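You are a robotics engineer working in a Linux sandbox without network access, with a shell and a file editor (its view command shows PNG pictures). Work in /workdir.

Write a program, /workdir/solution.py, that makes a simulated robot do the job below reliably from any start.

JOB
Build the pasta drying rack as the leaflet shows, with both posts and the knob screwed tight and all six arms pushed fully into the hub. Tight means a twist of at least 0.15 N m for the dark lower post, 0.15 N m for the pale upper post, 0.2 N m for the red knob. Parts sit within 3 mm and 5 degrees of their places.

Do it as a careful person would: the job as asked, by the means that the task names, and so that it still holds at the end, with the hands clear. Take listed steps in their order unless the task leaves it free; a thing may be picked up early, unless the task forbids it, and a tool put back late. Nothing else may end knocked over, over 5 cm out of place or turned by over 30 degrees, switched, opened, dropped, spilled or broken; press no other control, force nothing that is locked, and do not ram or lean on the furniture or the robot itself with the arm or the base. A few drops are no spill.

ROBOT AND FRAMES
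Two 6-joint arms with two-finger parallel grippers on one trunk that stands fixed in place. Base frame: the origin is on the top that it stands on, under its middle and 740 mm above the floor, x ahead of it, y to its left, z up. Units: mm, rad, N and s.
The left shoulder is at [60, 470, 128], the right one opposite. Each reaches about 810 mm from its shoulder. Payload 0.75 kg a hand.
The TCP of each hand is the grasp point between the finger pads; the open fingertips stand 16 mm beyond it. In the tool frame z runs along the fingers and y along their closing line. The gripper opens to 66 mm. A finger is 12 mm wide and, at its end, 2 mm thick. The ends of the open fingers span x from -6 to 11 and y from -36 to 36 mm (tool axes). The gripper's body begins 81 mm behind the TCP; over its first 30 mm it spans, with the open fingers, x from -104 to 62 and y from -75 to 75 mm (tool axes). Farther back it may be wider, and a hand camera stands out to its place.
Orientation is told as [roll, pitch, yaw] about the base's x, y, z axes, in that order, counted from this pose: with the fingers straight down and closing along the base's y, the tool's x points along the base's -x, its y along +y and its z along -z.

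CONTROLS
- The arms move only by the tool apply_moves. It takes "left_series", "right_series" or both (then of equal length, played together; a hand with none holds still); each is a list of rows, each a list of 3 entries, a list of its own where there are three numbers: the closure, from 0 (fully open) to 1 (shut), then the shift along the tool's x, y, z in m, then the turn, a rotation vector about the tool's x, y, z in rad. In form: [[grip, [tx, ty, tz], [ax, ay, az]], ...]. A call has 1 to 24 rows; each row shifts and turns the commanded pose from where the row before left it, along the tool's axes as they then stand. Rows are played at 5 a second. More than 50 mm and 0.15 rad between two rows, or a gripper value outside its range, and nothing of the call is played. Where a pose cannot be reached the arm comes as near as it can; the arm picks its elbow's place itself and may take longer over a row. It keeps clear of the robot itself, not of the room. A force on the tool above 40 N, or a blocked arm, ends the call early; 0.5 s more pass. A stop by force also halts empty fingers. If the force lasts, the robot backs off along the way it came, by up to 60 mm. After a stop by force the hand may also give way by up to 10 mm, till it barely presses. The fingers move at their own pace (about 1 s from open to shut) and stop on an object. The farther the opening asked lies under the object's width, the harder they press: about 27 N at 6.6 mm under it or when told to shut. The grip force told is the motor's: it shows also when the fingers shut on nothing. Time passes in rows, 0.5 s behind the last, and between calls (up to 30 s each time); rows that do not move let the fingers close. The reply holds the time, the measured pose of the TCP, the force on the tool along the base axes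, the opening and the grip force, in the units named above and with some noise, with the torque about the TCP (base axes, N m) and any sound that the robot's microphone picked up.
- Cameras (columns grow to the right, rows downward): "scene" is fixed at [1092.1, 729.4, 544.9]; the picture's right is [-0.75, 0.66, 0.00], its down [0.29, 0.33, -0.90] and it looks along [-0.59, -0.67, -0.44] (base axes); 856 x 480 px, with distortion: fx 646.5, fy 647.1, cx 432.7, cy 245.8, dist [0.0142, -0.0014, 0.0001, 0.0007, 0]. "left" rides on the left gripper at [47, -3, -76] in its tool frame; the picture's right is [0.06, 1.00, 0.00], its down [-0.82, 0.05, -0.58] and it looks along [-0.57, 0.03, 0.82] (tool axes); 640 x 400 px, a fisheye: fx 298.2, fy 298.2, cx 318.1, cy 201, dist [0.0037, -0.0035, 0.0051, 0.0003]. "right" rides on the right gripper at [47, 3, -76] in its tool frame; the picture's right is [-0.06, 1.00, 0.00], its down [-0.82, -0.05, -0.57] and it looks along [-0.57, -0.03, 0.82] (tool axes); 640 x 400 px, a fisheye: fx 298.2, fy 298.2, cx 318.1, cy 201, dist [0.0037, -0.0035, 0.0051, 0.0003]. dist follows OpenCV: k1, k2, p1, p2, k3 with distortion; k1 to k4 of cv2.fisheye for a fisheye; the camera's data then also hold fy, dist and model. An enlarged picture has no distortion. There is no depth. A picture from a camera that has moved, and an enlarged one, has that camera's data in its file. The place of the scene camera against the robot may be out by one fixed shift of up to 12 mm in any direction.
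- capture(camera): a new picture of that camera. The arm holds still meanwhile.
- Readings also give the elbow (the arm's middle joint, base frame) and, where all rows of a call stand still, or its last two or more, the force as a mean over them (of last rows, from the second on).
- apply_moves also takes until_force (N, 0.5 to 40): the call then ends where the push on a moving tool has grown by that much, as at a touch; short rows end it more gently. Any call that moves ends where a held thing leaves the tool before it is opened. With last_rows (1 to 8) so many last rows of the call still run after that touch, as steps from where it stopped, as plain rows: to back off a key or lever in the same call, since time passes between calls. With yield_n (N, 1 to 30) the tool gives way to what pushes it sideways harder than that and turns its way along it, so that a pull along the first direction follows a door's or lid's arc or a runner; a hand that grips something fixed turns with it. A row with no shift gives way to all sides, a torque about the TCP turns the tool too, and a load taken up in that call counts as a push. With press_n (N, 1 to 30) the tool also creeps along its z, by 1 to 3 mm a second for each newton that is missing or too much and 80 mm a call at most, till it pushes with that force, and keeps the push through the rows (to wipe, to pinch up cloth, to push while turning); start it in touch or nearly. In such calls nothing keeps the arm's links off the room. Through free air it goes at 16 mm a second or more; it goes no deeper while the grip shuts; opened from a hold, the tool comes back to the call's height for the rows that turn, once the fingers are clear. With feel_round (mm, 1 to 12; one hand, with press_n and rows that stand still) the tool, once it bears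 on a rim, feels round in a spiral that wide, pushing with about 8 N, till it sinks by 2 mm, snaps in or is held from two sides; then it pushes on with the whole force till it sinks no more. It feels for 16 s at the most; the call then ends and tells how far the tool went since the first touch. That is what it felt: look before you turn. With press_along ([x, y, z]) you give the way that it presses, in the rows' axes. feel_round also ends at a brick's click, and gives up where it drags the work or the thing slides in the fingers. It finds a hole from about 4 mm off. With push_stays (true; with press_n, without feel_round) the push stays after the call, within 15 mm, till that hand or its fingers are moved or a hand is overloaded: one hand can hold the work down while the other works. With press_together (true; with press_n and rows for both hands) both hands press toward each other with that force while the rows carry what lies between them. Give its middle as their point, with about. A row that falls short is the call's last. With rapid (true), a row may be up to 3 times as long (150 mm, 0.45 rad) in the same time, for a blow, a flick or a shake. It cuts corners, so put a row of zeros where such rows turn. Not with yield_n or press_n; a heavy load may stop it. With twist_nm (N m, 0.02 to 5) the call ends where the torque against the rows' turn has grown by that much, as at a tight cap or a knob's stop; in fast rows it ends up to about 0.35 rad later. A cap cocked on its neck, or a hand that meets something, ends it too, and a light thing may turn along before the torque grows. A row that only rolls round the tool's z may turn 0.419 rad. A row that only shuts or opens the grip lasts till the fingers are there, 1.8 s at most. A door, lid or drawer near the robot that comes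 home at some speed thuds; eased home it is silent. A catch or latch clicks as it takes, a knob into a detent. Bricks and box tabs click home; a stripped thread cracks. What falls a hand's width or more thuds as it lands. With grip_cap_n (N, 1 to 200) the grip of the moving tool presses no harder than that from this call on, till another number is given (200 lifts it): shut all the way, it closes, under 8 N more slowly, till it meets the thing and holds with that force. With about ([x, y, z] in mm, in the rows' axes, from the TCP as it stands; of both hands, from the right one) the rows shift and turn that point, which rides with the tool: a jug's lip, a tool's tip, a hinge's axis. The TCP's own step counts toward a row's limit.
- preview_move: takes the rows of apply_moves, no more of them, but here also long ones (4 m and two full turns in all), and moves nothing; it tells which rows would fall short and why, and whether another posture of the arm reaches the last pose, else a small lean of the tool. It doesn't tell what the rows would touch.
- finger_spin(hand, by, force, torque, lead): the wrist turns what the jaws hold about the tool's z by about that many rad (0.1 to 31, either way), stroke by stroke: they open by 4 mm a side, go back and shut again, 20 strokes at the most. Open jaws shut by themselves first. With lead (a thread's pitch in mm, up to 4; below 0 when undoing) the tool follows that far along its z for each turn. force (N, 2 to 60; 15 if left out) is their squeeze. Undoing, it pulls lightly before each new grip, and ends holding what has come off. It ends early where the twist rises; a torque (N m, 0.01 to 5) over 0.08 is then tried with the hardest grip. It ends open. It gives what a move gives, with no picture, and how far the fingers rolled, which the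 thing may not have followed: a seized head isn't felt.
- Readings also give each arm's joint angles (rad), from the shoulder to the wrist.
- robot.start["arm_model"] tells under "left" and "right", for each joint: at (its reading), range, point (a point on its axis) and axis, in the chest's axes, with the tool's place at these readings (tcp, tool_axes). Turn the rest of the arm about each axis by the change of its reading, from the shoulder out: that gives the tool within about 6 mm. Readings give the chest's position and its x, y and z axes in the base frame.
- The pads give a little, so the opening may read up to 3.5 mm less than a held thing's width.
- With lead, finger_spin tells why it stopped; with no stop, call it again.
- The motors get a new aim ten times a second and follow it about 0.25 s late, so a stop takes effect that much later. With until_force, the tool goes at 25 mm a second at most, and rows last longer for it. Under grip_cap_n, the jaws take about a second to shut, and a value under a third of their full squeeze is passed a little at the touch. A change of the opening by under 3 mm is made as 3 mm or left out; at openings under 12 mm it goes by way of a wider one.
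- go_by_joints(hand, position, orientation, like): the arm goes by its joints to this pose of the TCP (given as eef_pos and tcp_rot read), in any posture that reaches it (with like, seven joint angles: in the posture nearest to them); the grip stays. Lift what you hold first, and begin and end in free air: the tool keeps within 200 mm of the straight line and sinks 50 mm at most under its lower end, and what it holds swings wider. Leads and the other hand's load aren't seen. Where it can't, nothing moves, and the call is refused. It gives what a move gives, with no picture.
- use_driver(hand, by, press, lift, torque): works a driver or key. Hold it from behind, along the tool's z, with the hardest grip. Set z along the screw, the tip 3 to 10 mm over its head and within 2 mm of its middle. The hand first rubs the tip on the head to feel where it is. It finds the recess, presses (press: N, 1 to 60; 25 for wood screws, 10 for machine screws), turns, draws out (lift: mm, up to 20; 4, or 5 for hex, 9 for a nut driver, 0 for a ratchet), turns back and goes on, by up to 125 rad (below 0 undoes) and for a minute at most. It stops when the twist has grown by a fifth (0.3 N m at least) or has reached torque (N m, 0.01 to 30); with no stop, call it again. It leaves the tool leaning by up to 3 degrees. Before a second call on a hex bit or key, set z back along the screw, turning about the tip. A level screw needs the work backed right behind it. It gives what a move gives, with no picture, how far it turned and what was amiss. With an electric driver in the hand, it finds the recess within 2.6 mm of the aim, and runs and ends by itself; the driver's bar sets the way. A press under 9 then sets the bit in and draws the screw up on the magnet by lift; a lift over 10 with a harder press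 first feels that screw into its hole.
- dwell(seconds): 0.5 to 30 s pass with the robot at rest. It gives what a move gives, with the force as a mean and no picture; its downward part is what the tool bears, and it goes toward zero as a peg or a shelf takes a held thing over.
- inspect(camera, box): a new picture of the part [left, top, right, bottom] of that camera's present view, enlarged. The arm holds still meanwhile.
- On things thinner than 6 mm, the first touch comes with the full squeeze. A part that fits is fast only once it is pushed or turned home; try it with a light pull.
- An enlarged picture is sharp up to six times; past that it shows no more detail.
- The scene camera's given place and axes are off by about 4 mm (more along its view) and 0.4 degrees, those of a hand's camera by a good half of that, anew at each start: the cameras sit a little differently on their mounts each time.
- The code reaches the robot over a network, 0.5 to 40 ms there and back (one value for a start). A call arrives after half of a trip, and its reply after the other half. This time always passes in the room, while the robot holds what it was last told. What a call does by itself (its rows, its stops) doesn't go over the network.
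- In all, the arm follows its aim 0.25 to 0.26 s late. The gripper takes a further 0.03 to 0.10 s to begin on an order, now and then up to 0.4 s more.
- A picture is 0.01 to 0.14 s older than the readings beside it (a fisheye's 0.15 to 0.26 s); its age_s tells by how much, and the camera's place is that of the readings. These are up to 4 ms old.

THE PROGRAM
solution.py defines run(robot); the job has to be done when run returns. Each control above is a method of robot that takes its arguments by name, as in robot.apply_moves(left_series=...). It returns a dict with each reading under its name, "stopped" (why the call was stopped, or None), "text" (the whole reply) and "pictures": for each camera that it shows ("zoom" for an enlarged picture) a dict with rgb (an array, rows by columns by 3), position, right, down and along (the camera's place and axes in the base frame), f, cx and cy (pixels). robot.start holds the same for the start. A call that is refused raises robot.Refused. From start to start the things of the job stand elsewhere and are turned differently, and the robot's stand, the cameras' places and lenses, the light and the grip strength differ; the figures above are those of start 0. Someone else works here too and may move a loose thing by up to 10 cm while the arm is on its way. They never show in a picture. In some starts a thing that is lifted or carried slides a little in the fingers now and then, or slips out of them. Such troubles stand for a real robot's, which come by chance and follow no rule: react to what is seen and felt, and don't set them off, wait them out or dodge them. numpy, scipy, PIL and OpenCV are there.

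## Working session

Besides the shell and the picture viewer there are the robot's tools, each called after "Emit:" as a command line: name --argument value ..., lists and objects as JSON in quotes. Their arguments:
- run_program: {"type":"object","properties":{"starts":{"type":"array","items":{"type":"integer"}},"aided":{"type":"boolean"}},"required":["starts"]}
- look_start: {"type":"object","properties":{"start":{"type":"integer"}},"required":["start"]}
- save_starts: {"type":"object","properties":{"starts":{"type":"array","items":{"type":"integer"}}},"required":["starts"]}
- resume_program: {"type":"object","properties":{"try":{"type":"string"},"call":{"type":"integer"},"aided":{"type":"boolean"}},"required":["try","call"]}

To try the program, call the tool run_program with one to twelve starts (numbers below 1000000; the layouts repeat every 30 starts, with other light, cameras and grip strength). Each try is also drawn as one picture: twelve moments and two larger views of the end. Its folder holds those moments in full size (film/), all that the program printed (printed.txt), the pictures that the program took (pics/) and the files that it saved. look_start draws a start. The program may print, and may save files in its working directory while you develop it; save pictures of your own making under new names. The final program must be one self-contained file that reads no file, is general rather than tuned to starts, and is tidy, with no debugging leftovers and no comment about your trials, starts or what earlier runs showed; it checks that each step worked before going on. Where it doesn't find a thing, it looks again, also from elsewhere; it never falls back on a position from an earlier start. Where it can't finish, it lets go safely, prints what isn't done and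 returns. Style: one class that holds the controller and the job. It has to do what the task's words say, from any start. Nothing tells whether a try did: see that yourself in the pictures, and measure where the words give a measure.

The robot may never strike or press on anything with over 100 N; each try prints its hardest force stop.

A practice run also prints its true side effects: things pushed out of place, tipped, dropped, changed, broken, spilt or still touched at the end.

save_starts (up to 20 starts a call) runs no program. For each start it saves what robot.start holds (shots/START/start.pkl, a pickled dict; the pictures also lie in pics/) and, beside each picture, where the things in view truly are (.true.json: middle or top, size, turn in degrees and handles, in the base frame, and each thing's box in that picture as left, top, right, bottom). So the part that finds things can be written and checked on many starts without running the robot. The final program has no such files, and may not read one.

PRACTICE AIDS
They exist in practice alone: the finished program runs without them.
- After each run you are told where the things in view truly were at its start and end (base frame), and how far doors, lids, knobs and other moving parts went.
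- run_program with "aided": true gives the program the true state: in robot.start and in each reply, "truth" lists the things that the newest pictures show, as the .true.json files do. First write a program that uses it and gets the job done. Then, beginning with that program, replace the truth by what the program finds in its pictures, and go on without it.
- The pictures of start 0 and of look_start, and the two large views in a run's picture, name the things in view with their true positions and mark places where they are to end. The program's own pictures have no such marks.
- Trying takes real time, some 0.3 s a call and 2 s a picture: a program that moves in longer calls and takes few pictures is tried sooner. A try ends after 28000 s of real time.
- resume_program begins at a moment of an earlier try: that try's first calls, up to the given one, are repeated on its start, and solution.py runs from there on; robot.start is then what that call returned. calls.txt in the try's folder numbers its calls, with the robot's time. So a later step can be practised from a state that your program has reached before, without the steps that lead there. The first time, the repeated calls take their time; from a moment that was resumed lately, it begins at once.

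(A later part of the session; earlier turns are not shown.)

Emit:
run_program --starts '[60,64,66,67,72,75,78,38,61,63,69,73]' --aided true

```text
start 60: the program ran to its end; ended at 2048 s after 1151 calls; force stops 0; side effects: none; picture: runs/029_start60/film.png
truly, at the start (base frame, mm): marble foot middle [563.0, 69.0, 19.0], turned -149.0 degrees; six-sided hub middle [469.0, -221.0, 23.0], turned 98.0 degrees; wooden arm middle [521.0, 338.0, 23.0], turned 90.0 degrees; wooden arm middle [556.0, -255.0, 23.0], turned 98.0 degrees; wooden arm middle [571.0, 338.0, 23.0], turned 90.0 degrees; wooden arm middle [605.0, -247.0, 23.0], turned 98.0 degrees; wooden arm middle [621.0, 338.0, 23.0], turned 90.0 degrees; wooden arm middle [655.0, -240.0, 23.0], turned 98.0 degrees; dark lower post middle [478.0, -321.0, 62.0], turned 98.0 degrees; pale upper post middle [407.0, 369.0, 20.0], turned -91.0 degrees; red knob middle [353.0, 332.0, 17.0], turned -30.0 degrees; blue parts tray middle [525.0, 338.0, 12.0], turned 90.0 degrees; pasta drying rack leaflet middle [218.0, 25.0, 133.0], turned 92.0 degrees
truly, at the end (base frame, mm): marble foot middle [457.0, -57.0, 19.0], turned 52.0 degrees; six-sided hub middle [457.0, -57.0, 232.0], turned 104.0 degrees; wooden arm middle [536.0, -79.0, 226.0], turned -16.0 degrees; wooden arm middle [379.0, -34.0, 227.0], turned -16.0 degrees; wooden arm middle [516.0, 0.0, 227.0], turned 44.0 degrees; wooden arm middle [398.0, -113.0, 227.0], turned 43.0 degrees; wooden arm middle [437.0, 22.0, 227.0], turned 104.0 degrees; wooden arm middle [477.0, -136.0, 227.0], turned 104.0 degrees; dark lower post middle [457.0, -57.0, 81.0], turned 50.0 degrees; pale upper post middle [457.0, -57.0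, 193.0], turned 25.0 degrees; red knob middle [457.0, -57.0, 267.0], turned -128.0 degrees; blue parts tray middle [525.0, 338.0, 12.0], turned 90.0 degrees
The drying rack is built.

start 64: the program ran to its end; ended at 2337 s after 1348 calls; force stops 0; side effects: none; picture: runs/029_start64/film.png
truly, at the start (base frame, mm): marble foot middle [474.0, -37.0, 19.0], turned 23.0 degrees; six-sided hub middle [479.0, -295.0, 23.0], turned 76.0 degrees; wooden arm middle [507.0, 284.0, 23.0], turned 99.0 degrees; wooden arm middle [548.0, -358.0, 23.0], turned 76.0 degrees; wooden arm middle [556.0, 292.0, 23.0], turned 99.0 degrees; wooden arm middle [596.0, -370.0, 23.0], turned 76.0 degrees; wooden arm middle [605.0, 300.0, 23.0], turned 99.0 degrees; wooden arm middle [645.0, -381.0, 23.0], turned 76.0 degrees; dark lower post middle [451.0, -391.0, 62.0], turned 76.0 degrees; pale upper post middle [335.0, 314.0, 17.0], turned 119.0 degrees; red knob middle [450.0, 347.0, 22.0], turned 39.0 degrees; pasta drying rack leaflet middle [239.0, -33.0, 133.0], turned 91.0 degrees; blue parts tray middle [511.0, 285.0, 12.0], turned 99.0 degrees; blue parts tray middle [551.0, -359.0, 12.0], turned 76.0 degrees
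truly, at the end (base frame, mm): marble foot middle [459.0, 15.0, 19.0], turned -147.0 degrees; six-sided hub middle [459.0, 15.0, 232.0], turned 100.0 degrees; wooden arm middle [536.0, -12.0, 226.0], turned -19.0 degrees; wooden arm middle [382.0, 42.0, 227.0], turned -19.0 degrees; wooden arm middle [522.0, 68.0, 226.0], turned 40.0 degrees; wooden arm middle [396.0, -38.0, 227.0], turned 40.0 degrees; wooden arm middle [444.0, 95.0, 228.0], turned 101.0 degrees; wooden arm middle [473.0, -67.0, 228.0], turned 100.0 degrees; dark lower post middle [459.0, 15.0, 81.0], turned -117.0 degrees; pale upper post middle [459.0, 15.0, 193.0], turned -135.0 degrees; red knob middle [459.0, 15.0, 267.0], turned 127.0 degrees; blue parts tray middle [553.0, -359.0, 12.0], turned 76.0 degrees; blue parts tray middle [513.0, 285.0, 12.0], turned 99.0 degrees
The drying rack is built.

start 66: the program ran to its end; ended at 1984 s after 1170 calls; force stops 2, the hardest at 40 N; side effects: secapastas arm is still touched; secapastas arm is still touched; picture: runs/029_start66/film.png
truly, at the start (base frame, mm): marble foot middle [495.0, -66.0, 19.0], turned -79.0 degrees; six-sided hub middle [464.0, -289.0, 23.0], turned 64.0 degrees; wooden arm middle [533.0, 260.0, 23.0], turned 93.0 degrees; wooden arm middle [518.0, -364.0, 23.0], turned 64.0 degrees; wooden arm middle [583.0, 262.0, 23.0], turned 93.0 degrees; wooden arm middle [563.0, -386.0, 23.0], turned 64.0 degrees; wooden arm middle [633.0, 265.0, 23.0], turned 93.0 degrees; wooden arm middle [608.0, -407.0, 23.0], turned 64.0 degrees; dark lower post middle [416.0, -376.0, 62.0], turned 64.0 degrees; pale upper post middle [425.0, 234.0, 20.0], turned -71.0 degrees; red knob middle [364.0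, 336.0, 17.0], turned -89.0 degrees; pasta drying rack leaflet middle [198.0, -113.0, 133.0], turned 84.0 degrees; blue parts tray middle [537.0, 260.0, 12.0], turned 93.0 degrees; blue parts tray middle [521.0, -366.0, 12.0], turned 64.0 degrees
truly, at the end (base frame, mm): marble foot middle [380.0, -490.0, 34.0], turned 0.0 degrees; six-sided hub middle [386.0, -497.0, 248.0], turned -169.0 degrees; wooden arm middle [360.0, -574.0, 240.0], turned -108.0 degrees; wooden arm middle [413.0, -419.0, 244.0], turned -109.0 degrees; wooden arm middle [440.0, -558.0, 239.0], turned -49.0 degrees; wooden arm middle [332.0, -435.0, 246.0], turned -49.0 degrees; wooden arm middle [306.0, 511.0, 243.0], turned 177.0 degrees; wooden arm middle [298.0, -508.0, 251.0], turned 6.0 degrees; dark lower post middle [382.0, -492.0, 96.0], turned 112.0 degrees; pale upper post middle [385.0, -496.0, 208.0], turned -140.0 degrees; red knob middle [388.0, -498.0, 282.0], turned 103.0 degrees; blue parts tray middle [498.0, -465.0, 12.0], turned 74.0 degrees; blue parts tray middle [537.0, 260.0, 12.0], turned 93.0 degrees; pasta drying rack leaflet middle [198.0, -113.0, 133.0], turned 84.0 degrees
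truly, parts that move: brown carton left bottom flap turns from 90 (shut) to 0 (open) degrees: 0 at the start, 0 to 0 on the way, 0 at the end; brown carton front bottom flap turns from 90 (shut) to 0 (open) degrees: 0 at the start, 0 to 0 on the way, 0 at the end; brown carton back bottom flap turns from 90 (shut) to 0 (open) degrees: 0 at the start, 0 to 0 on the way, 0 at the end; brown carton right bottom flap turns from 90 (shut) to 0 (open) degrees: -0 at the start, -0 to -0 on the way, -0 at the end
Stopped, as there is no free place for the wooden arm. Not fitted: arms 5 and 6.
The hands are not clear, as there is no free place for the wooden arm.

start 67: the program ran to its end; ended at 649 s after 350 calls; force stops 0; side effects: none; picture: runs/029_start67/film.png
truly, at the start (base frame, mm): marble foot middle [624.0, -35.0, 19.0], turned -90.0 degrees; six-sided hub middle [434.0, -316.0, 23.0], turned 73.0 degrees; wooden arm middle [494.0, 297.0, 23.0], turned 98.0 degrees; wooden arm middle [498.0, -383.0, 23.0], turned 73.0 degrees; wooden arm middle [544.0, 304.0, 23.0], turned 98.0 degrees; wooden arm middle [546.0, -398.0, 23.0], turned 73.0 degrees; wooden arm middle [593.0, 311.0, 23.0], turned 98.0 degrees; wooden arm middle [594.0, -412.0, 23.0], turned 73.0 degrees; dark lower post middle [400.0, -410.0, 62.0], turned 73.0 degrees; pale upper post middle [379.0, 346.0, 74.0], turned 71.0 degrees; red knob middle [385.0, 236.0, 22.0], turned -154.0 degrees; blue parts tray middle [498.0, 297.0, 12.0], turned 98.0 degrees; blue parts tray middle [502.0, -384.0, 12.0], turned 73.0 degrees; pasta drying rack leaflet middle [198.0, -139.0, 133.0], turned 97.0 degrees
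truly, at the end (base frame, mm): marble foot middle [486.0, -33.0, 19.0], turned -84.0 degrees; six-sided hub middle [434.0, -316.0, 23.0], turned 73.0 degrees; wooden arm middle [494.0, 297.0, 23.0], turned 98.0 degrees; wooden arm middle [498.0, -383.0, 23.0], turned 73.0 degrees; wooden arm middle [544.0, 304.0, 23.0], turned 98.0 degrees; wooden arm middle [546.0, -398.0, 23.0], turned 73.0 degrees; wooden arm middle [593.0, 311.0, 23.0], turned 98.0 degrees; wooden arm middle [594.0, -412.0, 23.0], turned 73.0 degrees; dark lower post middle [400.0, -410.0, 62.0], turned 73.0 degrees; pale upper post middle [379.0, 346.0, 74.0], turned 71.0 degrees; red knob middle [385.0, 236.0, 22.0], turned -154.0 degrees; blue parts tray middle [502.0, -384.0, 12.0], turned 73.0 degrees; blue parts tray middle [498.0, 297.0, 12.0], turned 98.0 degrees; pasta drying rack leaflet middle [198.0, -139.0, 133.0], turned 97.0 degrees
Stopped, as the lower post cannot be picked up. Not fitted: the dark post, the pale post, the hub, the knob, arms 1 and 2, arms 3 and 4, arms 5 and 6.

start 72: the program ran to its end; ended at 2157 s after 1231 calls; force stops 0; side effects: none; picture: runs/029_start72/film.png
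truly, at the start (base frame, mm): marble foot middle [517.0, 56.0, 19.0], turned -103.0 degrees; six-sided hub middle [482.0, -208.0, 23.0], turned 96.0 degrees; wooden arm middle [527.0, 349.0, 23.0], turned 81.0 degrees; wooden arm middle [568.0, -245.0, 23.0], turned 96.0 degrees; wooden arm middle [576.0, 341.0, 23.0], turned 81.0 degrees; wooden arm middle [618.0, -239.0, 23.0], turned 96.0 degrees; wooden arm middle [626.0, 332.0, 23.0], turned 81.0 degrees; wooden arm middle [667.0, -234.0, 23.0], turned 96.0 degrees; dark lower post middle [488.0, -308.0, 62.0], turned 96.0 degrees; pale upper post middle [481.0, 406.0, 20.0], turned -143.0 degrees; red knob middle [459.0, 312.0, 22.0], turned 66.0 degrees; pasta drying rack leaflet middle [211.0, -63.0, 133.0], turned 98.0 degrees; blue parts tray middle [572.0, -244.0, 12.0], turned 96.0 degrees; blue parts tray middle [531.0, 348.0, 12.0], turned 81.0 degrees
truly, at the end (base frame, mm): marble foot middle [416.0, 23.0, 19.0], turned 98.0 degrees; six-sided hub middle [416.0, 23.0, 232.0], turned -16.0 degrees; wooden arm middle [494.0, 0.0, 226.0], turned -16.0 degrees; wooden arm middle [337.0, 44.0, 228.0], turned -15.0 degrees; wooden arm middle [474.0, 81.0, 226.0], turned 45.0 degrees; wooden arm middle [358.0, -35.0, 227.0], turned 45.0 degrees; wooden arm middle [395.0, 102.0, 228.0], turned 105.0 degrees; wooden arm middle [436.0, -56.0, 228.0], turned 104.0 degrees; dark lower post middle [416.0, 23.0, 81.0], turned -92.0 degrees; pale upper post middle [416.0, 23.0, 193.0], turned -71.0 degrees; red knob middle [416.0, 23.0, 267.0], turned 180.0 degrees; blue parts tray middle [530.0, 349.0, 12.0], turned 80.0 degrees
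The drying rack is built.

start 75: the program ran to its end; ended at 1906 s after 1104 calls; force stops 0; side effects: none; picture: runs/029_start75/film.png
truly, at the start (base frame, mm): marble foot middle [396.0, -67.0, 19.0], turned -178.0 degrees; six-sided hub middle [428.0, -303.0, 23.0], turned 78.0 degrees; wooden arm middle [504.0, 206.0, 23.0], turned 103.0 degrees; wooden arm middle [497.0, -364.0, 23.0], turned 78.0 degrees; wooden arm middle [553.0, 218.0, 23.0], turned 103.0 degrees; wooden arm middle [546.0, -374.0, 23.0], turned 78.0 degrees; wooden arm middle [602.0, 229.0, 23.0], turned 103.0 degrees; wooden arm middle [595.0, -385.0, 23.0], turned 78.0 degrees; dark lower post middle [402.0, -399.0, 62.0], turned 78.0 degrees; pale upper post middle [408.0, 275.0, 20.0], turned 7.0 degrees; red knob middle [301.0, 235.0, 17.0], turned -145.0 degrees; pasta drying rack leaflet middle [185.0, -38.0, 133.0], turned 93.0 degrees; blue parts tray middle [508.0, 207.0, 12.0], turned 103.0 degrees; blue parts tray middle [501.0, -365.0, 12.0], turned 78.0 degrees
truly, at the end (base frame, mm): marble foot middle [384.0, -78.0, 19.0], turned -157.0 degrees; six-sided hub middle [384.0, -78.0, 232.0], turned -75.0 degrees; wooden arm middle [463.0, -98.0, 226.0], turned -14.0 degrees; wooden arm middle [305.0, -57.0, 227.0], turned -15.0 degrees; wooden arm middle [442.0, -20.0, 227.0], turned 45.0 degrees; wooden arm middle [326.0, -136.0, 227.0], turned 45.0 degrees; wooden arm middle [363.0, 1.0, 227.0], turned 105.0 degrees; wooden arm middle [405.0, -157.0, 228.0], turned 105.0 degrees; dark lower post middle [384.0, -78.0, 81.0], turned 136.0 degrees; pale upper post middle [384.0, -78.0, 193.0], turned -51.0 degrees; red knob middle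 [384.0, -78.0, 267.0], turned 148.0 degrees; blue parts tray middle [503.0, -365.0, 12.0], turned 78.0 degrees
The drying rack is built.

start 78: the program ran to its end; ended at 1907 s after 1093 calls; force stops 2, the hardest at 40 N; side effects: none; picture: runs/029_start78/film.png
truly, at the start (base frame, mm): marble foot middle [492.0, 48.0, 19.0], turned -143.0 degrees; six-sided hub middle [360.0, -277.0, 23.0], turned 101.0 degrees; wooden arm middle [447.0, 295.0, 23.0], turned 86.0 degrees; wooden arm middle [448.0, -305.0, 23.0], turned 101.0 degrees; wooden arm middle [496.0, 292.0, 23.0], turned 86.0 degrees; wooden arm middle [497.0, -295.0, 23.0], turned 101.0 degrees; wooden arm middle [546.0, 289.0, 23.0], turned 86.0 degrees; wooden arm middle [546.0, -285.0, 23.0], turned 101.0 degrees; dark lower post middle [375.0, -376.0, 62.0], turned 101.0 degrees; pale upper post middle [395.0, 282.0, 20.0], turned -107.0 degrees; red knob middle [630.0, 348.0, 17.0], turned -70.0 degrees; blue parts tray middle [450.0, 295.0, 12.0], turned 86.0 degrees; pasta drying rack leaflet middle [163.0, 45.0, 133.0], turned 88.0 degrees; blue parts tray middle [452.0, -304.0, 12.0], turned 101.0 degrees
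truly, at the end (base frame, mm): marble foot middle [395.0, -15.0, 19.0], turned 80.0 degrees; six-sided hub middle [395.0, -15.0, 232.0], turned -137.0 degrees; wooden arm middle [473.0, -39.0, 228.0], turned -17.0 degrees; wooden arm middle [317.0, 10.0, 227.0], turned -19.0 degrees; wooden arm middle [454.0, 40.0, 227.0], turned 43.0 degrees; wooden arm middle [377.0, 64.0, 228.0], turned 102.0 degrees; wooden arm middle [412.0, -95.0, 227.0], turned 102.0 degrees; dark lower post middle [395.0, -15.0, 81.0], turned 39.0 degrees; pale upper post middle [395.0, -15.0, 193.0], turned 46.0 degrees; red knob middle [395.0, -15.0, 267.0], turned 163.0 degrees; blue parts tray middle [451.0, 295.0, 12.0], turned 86.0 degrees; blue parts tray middle [453.0, -304.0, 12.0], turned 102.0 degrees
truly, parts that move: brown carton back bottom flap turns from 90 (shut) to 0 (open) degrees: 0 at the start, 0 to 0 on the way, 0 at the end; brown carton right bottom flap turns from 90 (shut) to 0 (open) degrees: -0 at the start, -0 to -0 on the way, -0 at the end; brown carton front bottom flap turns from 90 (shut) to 0 (open) degrees: 0 at the start, 0 to 0 on the way, 0 at the end; brown carton left bottom flap turns from 90 (shut) to 0 (open) degrees: 0 at the start, 0 to 0 on the way, 0 at the end
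The drying rack is built.

start 38: the program ran to its end; ended at 2001 s after 1168 calls; force stops 0; side effects: none; picture: runs/029_start38/film.png
truly, at the start (base frame, mm): marble foot middle [462.0, 71.0, 19.0], turned -40.0 degrees; six-sided hub middle [431.0, -204.0, 23.0], turned 70.0 degrees; wooden arm middle [501.0, 340.0, 23.0], turned 95.0 degrees; wooden arm middle [492.0, -274.0, 23.0], turned 70.0 degrees; wooden arm middle [550.0, 345.0, 23.0], turned 95.0 degrees; wooden arm middle [539.0, -291.0, 23.0], turned 70.0 degrees; wooden arm middle [600.0, 349.0, 23.0], turned 95.0 degrees; wooden arm middle [586.0, -308.0, 23.0], turned 70.0 degrees; dark lower post middle [393.0, -297.0, 62.0], turned 70.0 degrees; pale upper post middle [427.0, 411.0, 20.0], turned -94.0 degrees; red knob middle [420.0, 317.0, 22.0], turned 107.0 degrees; blue parts tray middle [504.0, 340.0, 12.0], turned 95.0 degrees; blue parts tray middle [496.0, -276.0, 12.0], turned 70.0 degrees
truly, at the end (base frame, mm): marble foot middle [406.0, -16.0, 19.0], turned -168.0 degrees; six-sided hub middle [406.0, -15.0, 232.0], turned 48.0 degrees; wooden arm middle [486.0, -32.0, 227.0], turned -12.0 degrees; wooden arm middle [325.0, 2.0, 226.0], turned -12.0 degrees; wooden arm middle [461.0, 46.0, 227.0], turned 48.0 degrees; wooden arm middle [351.0, -77.0, 229.0], turned 48.0 degrees; wooden arm middle [380.0, 63.0, 227.0], turned 108.0 degrees; wooden arm middle [430.0, -93.0, 228.0], turned 108.0 degrees; dark lower post middle [406.0, -16.0, 81.0], turned 40.0 degrees; pale upper post middle [406.0, -16.0, 193.0], turned 42.0 degrees; red knob middle [406.0, -16.0, 267.0], turned 38.0 degrees; blue parts tray middle [504.0, 340.0, 12.0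], turned 96.0 degrees; blue parts tray middle [497.0, -276.0, 12.0], turned 70.0 degrees
truly, parts that move: brown carton back bottom flap turns from 90 (shut) to 0 (open) degrees: 0 at the start, 0 to 0 on the way, 0 at the end; brown carton right bottom flap turns from 90 (shut) to 0 (open) degrees: -0 at the start, -0 to -0 on the way, -0 at the end; brown carton front bottom flap turns from 90 (shut) to 0 (open) degrees: 0 at the start, 0 to 0 on the way, 0 at the end; brown carton left bottom flap turns from 90 (shut) to 0 (open) degrees: 0 at the start, 0 to 0 on the way, 0 at the end
The drying rack is built.

start 61: the program ran to its end; ended at 3139 s after 1982 calls; force stops 1, the hardest at 47 N; side effects: none; picture: runs/029_start61/film.png
truly, at the start (base frame, mm): marble foot middle [526.0, 14.0, 19.0], turned -2.0 degrees; six-sided hub middle [459.0, -306.0, 23.0], turned 88.0 degrees; wooden arm middle [516.0, 255.0, 23.0], turned 90.0 degrees; wooden arm middle [539.0, -353.0, 23.0], turned 88.0 degrees; wooden arm middle [566.0, 255.0, 23.0], turned 90.0 degrees; wooden arm middle [589.0, -355.0, 23.0], turned 88.0 degrees; wooden arm middle [616.0, 255.0, 23.0], turned 90.0 degrees; wooden arm middle [639.0, -356.0, 23.0], turned 88.0 degrees; dark lower post middle [451.0, -405.0, 62.0], turned 88.0 degrees; pale upper post middle [461.0, 330.0, 19.0], turned 100.0 degrees; red knob middle [361.0, 340.0, 17.0], turned 3.0 degrees; pasta drying rack leaflet middle [218.0, 9.0, 133.0], turned 84.0 degrees
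truly, at the end (base frame, mm): marble foot middle [428.0, -38.0, 19.0], turned 153.0 degrees; six-sided hub middle [428.0, -38.0, 232.0], turned 109.0 degrees; wooden arm middle [509.0, -52.0, 224.0], turned -10.0 degrees; wooden arm middle [348.0, -23.0, 224.0], turned -11.0 degrees; wooden arm middle [481.0, 25.0, 225.0], turned 50.0 degrees; wooden arm middle [376.0, -101.0, 225.0], turned 50.0 degrees; wooden arm middle [401.0, 39.0, 230.0], turned 110.0 degrees; wooden arm middle [458.0, -124.0, 229.0], turned 109.0 degrees; dark lower post middle [428.0, -38.0, 81.0], turned -130.0 degrees; pale upper post middle [428.0, -38.0, 193.0], turned -28.0 degrees; red knob middle [428.0, -38.0, 267.0], turned -25.0 degrees; blue parts tray middle [545.0, -353.0, 12.0], turned 88.0 degrees; blue parts tray middle [522.0, 255.0, 12.0], turned 90.0 degrees
Stopped, as the hub or a wooden arm at it is not seen where it should be. Not fitted: arms 5 and 6.

start 63: the program ran to its end; ended at 2108 s after 1174 calls; force stops 0; side effects: none; picture: runs/029_start63/film.png
truly, at the start (base frame, mm): marble foot middle [577.0, 75.0, 19.0], turned 117.0 degrees; six-sided hub middle [434.0, -224.0, 23.0], turned 83.0 degrees; wooden arm middle [519.0, 400.0, 23.0], turned 91.0 degrees; wooden arm middle [509.0, -278.0, 23.0], turned 83.0 degrees; wooden arm middle [569.0, 401.0, 23.0], turned 91.0 degrees; wooden arm middle [559.0, -284.0, 23.0], turned 83.0 degrees; wooden arm middle [619.0, 403.0, 23.0], turned 91.0 degrees; wooden arm middle [608.0, -290.0, 23.0], turned 83.0 degrees; dark lower post middle [417.0, -323.0, 62.0], turned 83.0 degrees; pale upper post middle [479.0, 451.0, 20.0], turned -124.0 degrees; red knob middle [367.0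, 381.0, 17.0], turned -76.0 degrees; pasta drying rack leaflet middle [218.0, 62.0, 133.0], turned 82.0 degrees; blue parts tray middle [513.0, -278.0, 12.0], turned 83.0 degrees; blue parts tray middle [522.0, 400.0, 12.0], turned 91.0 degrees
truly, at the end (base frame, mm): marble foot middle [422.0, -41.0, 19.0], turned -83.0 degrees; six-sided hub middle [422.0, -41.0, 232.0], turned -136.0 degrees; wooden arm middle [501.0, -63.0, 226.0], turned -16.0 degrees; wooden arm middle [343.0, -18.0, 226.0], turned -16.0 degrees; wooden arm middle [481.0, 16.0, 227.0], turned 44.0 degrees; wooden arm middle [363.0, -98.0, 227.0], turned 44.0 degrees; wooden arm middle [401.0, 38.0, 227.0], turned 105.0 degrees; wooden arm middle [442.0, -120.0, 227.0], turned 104.0 degrees; dark lower post middle [422.0, -41.0, 81.0], turned -143.0 degrees; pale upper post middle [422.0, -41.0, 193.0], turned -57.0 degrees; red knob middle [422.0, -41.0, 267.0], turned -119.0 degrees; blue parts tray middle [529.0, 397.0, 12.0], turned 91.0 degrees; blue parts tray middle [515.0, -279.0, 12.0], turned 83.0 degrees
truly, parts that move: brown carton back bottom flap turns from 90 (shut) to 0 (open) degrees: 0 at the start, 0 to 0 on the way, 0 at the end; brown carton right bottom flap turns from 90 (shut) to 0 (open) degrees: -0 at the start, -0 to -0 on the way, -0 at the end; brown carton front bottom flap turns from 90 (shut) to 0 (open) degrees: 0 at the start, 0 to 0 on the way, 0 at the end; brown carton left bottom flap turns from 90 (shut) to 0 (open) degrees: 0 at the start, 0 to 0 on the way, 0 at the end
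The drying rack is built.

start 69: the program ran to its end; ended at 2101 s after 1207 calls; force stops 0; side effects: none; picture: runs/029_start69/film.png
truly, at the start (base frame, mm): marble foot middle [520.0, -17.0, 19.0], turned 44.0 degrees; six-sided hub middle [452.0, -305.0, 23.0], turned 95.0 degrees; wooden arm middle [535.0, 279.0, 23.0], turned 97.0 degrees; wooden arm middle [537.0, -342.0, 23.0], turned 95.0 degrees; wooden arm middle [585.0, 286.0, 23.0], turned 97.0 degrees; wooden arm middle [587.0, -338.0, 23.0], turned 95.0 degrees; wooden arm middle [634.0, 292.0, 23.0], turned 97.0 degrees; wooden arm middle [637.0, -333.0, 23.0], turned 95.0 degrees; dark lower post middle [456.0, -405.0, 62.0], turned 95.0 degrees; pale upper post middle [340.0, 171.0, 15.0], turned 75.0 degrees; red knob middle [429.0, 334.0, 22.0], turned -111.0 degrees; pasta drying rack leaflet middle [174.0, -80.0, 133.0], turned 94.0 degrees; blue parts tray middle [539.0, 280.0, 12.0], turned 97.0 degrees; blue parts tray middle [541.0, -342.0, 12.0], turned 95.0 degrees
truly, at the end (base frame, mm): marble foot middle [384.0, 11.0, 19.0], turned -113.0 degrees; six-sided hub middle [384.0, 11.0, 232.0], turned 106.0 degrees; wooden arm middle [464.0, -9.0, 225.0], turned -15.0 degrees; wooden arm middle [305.0, 31.0, 226.0], turned -14.0 degrees; wooden arm middle [441.0, 70.0, 226.0], turned 47.0 degrees; wooden arm middle [327.0, -48.0, 227.0], turned 46.0 degrees; wooden arm middle [362.0, 89.0, 226.0], turned 106.0 degrees; wooden arm middle [407.0, -68.0, 227.0], turned 106.0 degrees; dark lower post middle [384.0, 11.0, 81.0], turned 72.0 degrees; pale upper post middle [384.0, 11.0, 193.0], turned -70.0 degrees; red knob middle [384.0, 11.0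, 267.0], turned -32.0 degrees; blue parts tray middle [541.0, -342.0, 12.0], turned 96.0 degrees; blue parts tray middle [540.0, 280.0, 12.0], turned 97.0 degrees
The drying rack is built.

start 73: the program ran to its end; ended at 2155 s after 1222 calls; force stops 0; side effects: none; picture: runs/029_start73/film.png
truly, at the start (base frame, mm): marble foot middle [483.0, 112.0, 19.0], turned 170.0 degrees; six-sided hub middle [458.0, -209.0, 23.0], turned 97.0 degrees; wooden arm middle [512.0, 359.0, 23.0], turned 91.0 degrees; wooden arm middle [544.0, -244.0, 23.0], turned 97.0 degrees; wooden arm middle [562.0, 360.0, 23.0], turned 91.0 degrees; wooden arm middle [594.0, -239.0, 23.0], turned 97.0 degrees; wooden arm middle [612.0, 360.0, 23.0], turned 91.0 degrees; wooden arm middle [644.0, -233.0, 23.0], turned 97.0 degrees; dark lower post middle [465.0, -309.0, 62.0], turned 97.0 degrees; pale upper post middle [433.0, 446.0, 74.0], turned 72.0 degrees; red knob middle [300.0, 396.0, 17.0], turned 81.0 degrees; blue parts tray middle [516.0, 359.0, 12.0], turned 91.0 degrees; pasta drying rack leaflet middle [174.0, 121.0, 133.0], turned 89.0 degrees; blue parts tray middle [548.0, -244.0, 12.0], turned 97.0 degrees
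truly, at the end (base frame, mm): marble foot middle [417.0, 63.0, 19.0], turned 50.0 degrees; six-sided hub middle [417.0, 63.0, 232.0], turned -77.0 degrees; wooden arm middle [496.0, 40.0, 227.0], turned -16.0 degrees; wooden arm middle [339.0, 86.0, 227.0], turned -16.0 degrees; wooden arm middle [476.0, 120.0, 226.0], turned 44.0 degrees; wooden arm middle [358.0, 7.0, 226.0], turned 43.0 degrees; wooden arm middle [399.0, 143.0, 228.0], turned 103.0 degrees; wooden arm middle [437.0, -16.0, 228.0], turned 104.0 degrees; dark lower post middle [417.0, 63.0, 81.0], turned 93.0 degrees; pale upper post middle [417.0, 63.0, 193.0], turned -156.0 degrees; red knob middle [417.0, 63.0, 267.0], turned -98.0 degrees; blue parts tray middle [517.0, 359.0, 12.0], turned 91.0 degrees
The drying rack is built.
```

```bash
cd /workdir
for s in 60 64 66 67 72 75 78 38 61 63 69 73; do echo "== $s: $(grep -E "TROUBLE|STOP|TEXT" runs/029_start$s/log.txt | sed 's/Traceback.*//; s/stopped in row//; s/; the commanded.*//' | cut -c1-95 | tr '\n' ';' | cut -c1-1100)"; done
```

```text
== 60: [47]   STOP  24 (left hand): the held thing left the tool;
== 64: 
== 66: [1106] TROUBLE fit_pair the left arm cannot reach its goal ;[1109]   STOP  8 (left hand): the force on the tool passed its limit at 40 N (the readings are ;[1109] TROUBLE fit_pair the left arm was stopped on its way ;[1114]   STOP  11 (right hand): the force on the tool passed its limit at 40 N (the readings ar;[1114] TROUBLE fit_pair the right arm was stopped on its way ;[1127] TROUBLE fit_pair the foot is not to be found ;[1129] TROUBLE fit_pair there is no free place for the wooden arm ;[1129] TROUBLE add_pair there is no free place for the wooden arm ;[1140] TROUBLE fit_pair the foot is not to be found ;[1151] TROUBLE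 fit_pair the foot is not to be found ;[1153] TROUBLE fit_pair there is no free place for the wooden arm ;[1164] TROUBLE fit_pair the foot is not to be found ;[1166] TROUBLE fit_pair there is no free place for the wooden arm ;[1166] TROUBLE add_pair there is no free place for the wooden arm ;
== 67: [47]   STOP  11 (left hand): the held thing left the tool;[74]   STOP  8 (left hand): the held thing left the tool;[93]   STOP  7 (left hand): the held thing left the tool;[125]   STOP  13 (left hand): the held thing left the tool;[144]   STOP  9 (left hand): the held thing left the tool;[162]   STOP  7 (left hand): the held thing left the tool;[181]   STOP  8 (left hand): the held thing left the tool;[204]   STOP  8 (left hand): the held thing left the tool;[231] TROUBLE add_to_rack the lower post cannot be picked up ;[254] TROUBLE add_to_rack the lower post cannot be picked up ;[277] TROUBLE add_to_rack the lower post cannot be picked up ;[300] TROUBLE add_to_rack the lower post cannot be picked up ;[323] TROUBLE add_to_rack the lower post cannot be picked up ;[346] TROUBLE add_to_rack the lower post cannot be picked up ;
== 72: [44]   STOP  16 (left hand): the held thing left the tool;
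== 75: [239]   STOP  14 (right hand): the held thing left the tool;[239] TROUBLE add_to_rack the fingers have lost the part that they were turning ;
== 78: [863]   STOP  5 (left hand): the force on the tool passed its limit at 40 N (the readings are f;[1050]   STOP  3 (left hand): the force on the tool passed its limit at 40 N (the readings are ;
== 38: 
== 61: [47]   STOP  11 (left hand): the held thing left the tool;[866] TROUBLE fit_pair the left arm cannot reach its goal File "solution.py", line 2429, in fit;[884] TROUBLE fit_pair the hub or the wooden arm before it is not seen ;[903]   STOP  4 (left hand): the force on the tool passed its limit at 47 N (the readings are f;[1171] TROUBLE straighten a wooden arm does not stand straight ;[1345] TROUBLE fit_pair the hub or a wooden arm at it is not seen where it should be ;[1445] TROUBLE fit_pair the hub or a wooden arm at it is not seen where it should be ;[1548] TROUBLE fit_pair the hub or a wooden arm at it is not seen where it should be ;[1597] TROUBLE fit_pair the hub or a wooden arm at it is not seen where it should be ;[1645] TROUBLE fit_pair the hub or a wooden arm at it is not seen where it should be ;[1645] TROUBLE add_pair the hub or a wooden arm at it is not seen where it should be ;[1712] TROUBLE fit_pair the hub or a wooden arm at it is not seen where it should be ;[1780] TROUBLE fit_pair the hub or a wooden arm at it is not seen where it should be ;[1847] TROUBLE fit_pair th
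== 63: 
== 69: [49]   STOP  10 (left hand): the held thing left the tool;[68]   STOP  11 (left hand): the held thing left the tool;[87]   STOP  9 (left hand): the held thing left the tool;
== 73: [46]   STOP  16 (left hand): the held thing left the tool;[72]   STOP  6 (right hand): the held thing left the tool;[92]   STOP  7 (right hand): the held thing left the tool;[775] TROUBLE straighten a wooden arm does not stand straight ;
```

```bash
cd /workdir; grep -h "\] twist" runs/029_start*/log.txt | sed 's/free.*diff/diff/' | sort -k3,3 -k5,5n | cut -d' ' -f3- | tr -s ' '
```

```text
dark grip 22 diff [-0.06 -0.04 0.05 0.04 0.05] mean 0.01
dark grip 27 diff [0.07 0.2 0.29 0.41 0.23] mean 0.24
dark grip 28 diff [0.11 0.19 0.33 0.3 0.43] mean 0.27
dark grip 28 diff [0.19 0.34 0.26 0.43 0.46] mean 0.34
dark grip 30 diff [0.22 0.25 0.21 0.29 0.37] mean 0.27
dark grip 32 diff [0.21 0.27 0.47 0.34 0.44] mean 0.35
dark grip 33 diff [0.31 0.36 0.33 0.31 0.18] mean 0.30
dark grip 33 diff [0.52 0.45 0.29 0.29 0.43] mean 0.40
dark grip 33 diff [0.25 0.45 0.54 0.26 0.55] mean 0.41
dark grip 33 diff [0.25 0.37 0.33 0.37 0.29] mean 0.32
dark grip 33 diff [0.32 0.27 0.45 0.38 0.33] mean 0.35
knob grip 22 diff [0.18 0.2 0.25 0.27 0.41] mean 0.26
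knob grip 27 diff [0.41 0.14 0.46 0.34 0.29] mean 0.33
knob grip 28 diff [0.39 0.44 0.16 0.43 0.39] mean 0.36
knob grip 29 diff [0.39 0.3 0.2 0.28 0.4 ] mean 0.32
knob grip 30 diff [0.38 0.23 0.36 0.29 0.21] mean 0.30
knob grip 32 diff [0.47 0.56 0.29 0.38 0.45] mean 0.43
knob grip 33 diff [0.51 0.25 0.5 0.56 0.24] mean 0.41
knob grip 33 diff [0.35 0.28 0.57 0.24 0.46] mean 0.38
knob grip 33 diff [0.04 0.37 0.36 0.32 0.39] mean 0.30
knob grip 34 diff [0.35 0.5 0.53 0.24 0.57] mean 0.44
knob grip 34 diff [0.47 0.58 0.39 0.71 0.45] mean 0.52
pale grip 23 diff [0.08 0.37 0.37 0.39 0.46] mean 0.33
pale grip 27 diff [0.28 0.44 0.21 0.15 0.33] mean 0.28
pale grip 28 diff [0.61 0.49 0.58 0.68 0.76] mean 0.62
pale grip 30 diff [0.31 0.13 0.33 0.36 0.42] mean 0.31
pale grip 30 diff [0.19 0.3 0.31 0.24 0.25] mean 0.26
pale grip 33 diff [0.47 0.37 0.33 0.45 0.34] mean 0.39
pale grip 33 diff [0.51 0.27 0.47 0.53 0.24] mean 0.41
pale grip 33 diff [0.29 0.27 0.39 0.3 0.36] mean 0.32
pale grip 33 diff [0.27 0.3 0.26 0.23 0.39] mean 0.29
pale grip 33 diff [0.6 0.23 0.32 0.42 0.24] mean 0.36
pale grip 35 diff [0.31 0.42 0.34 0.32 0.46] mean 0.37
```

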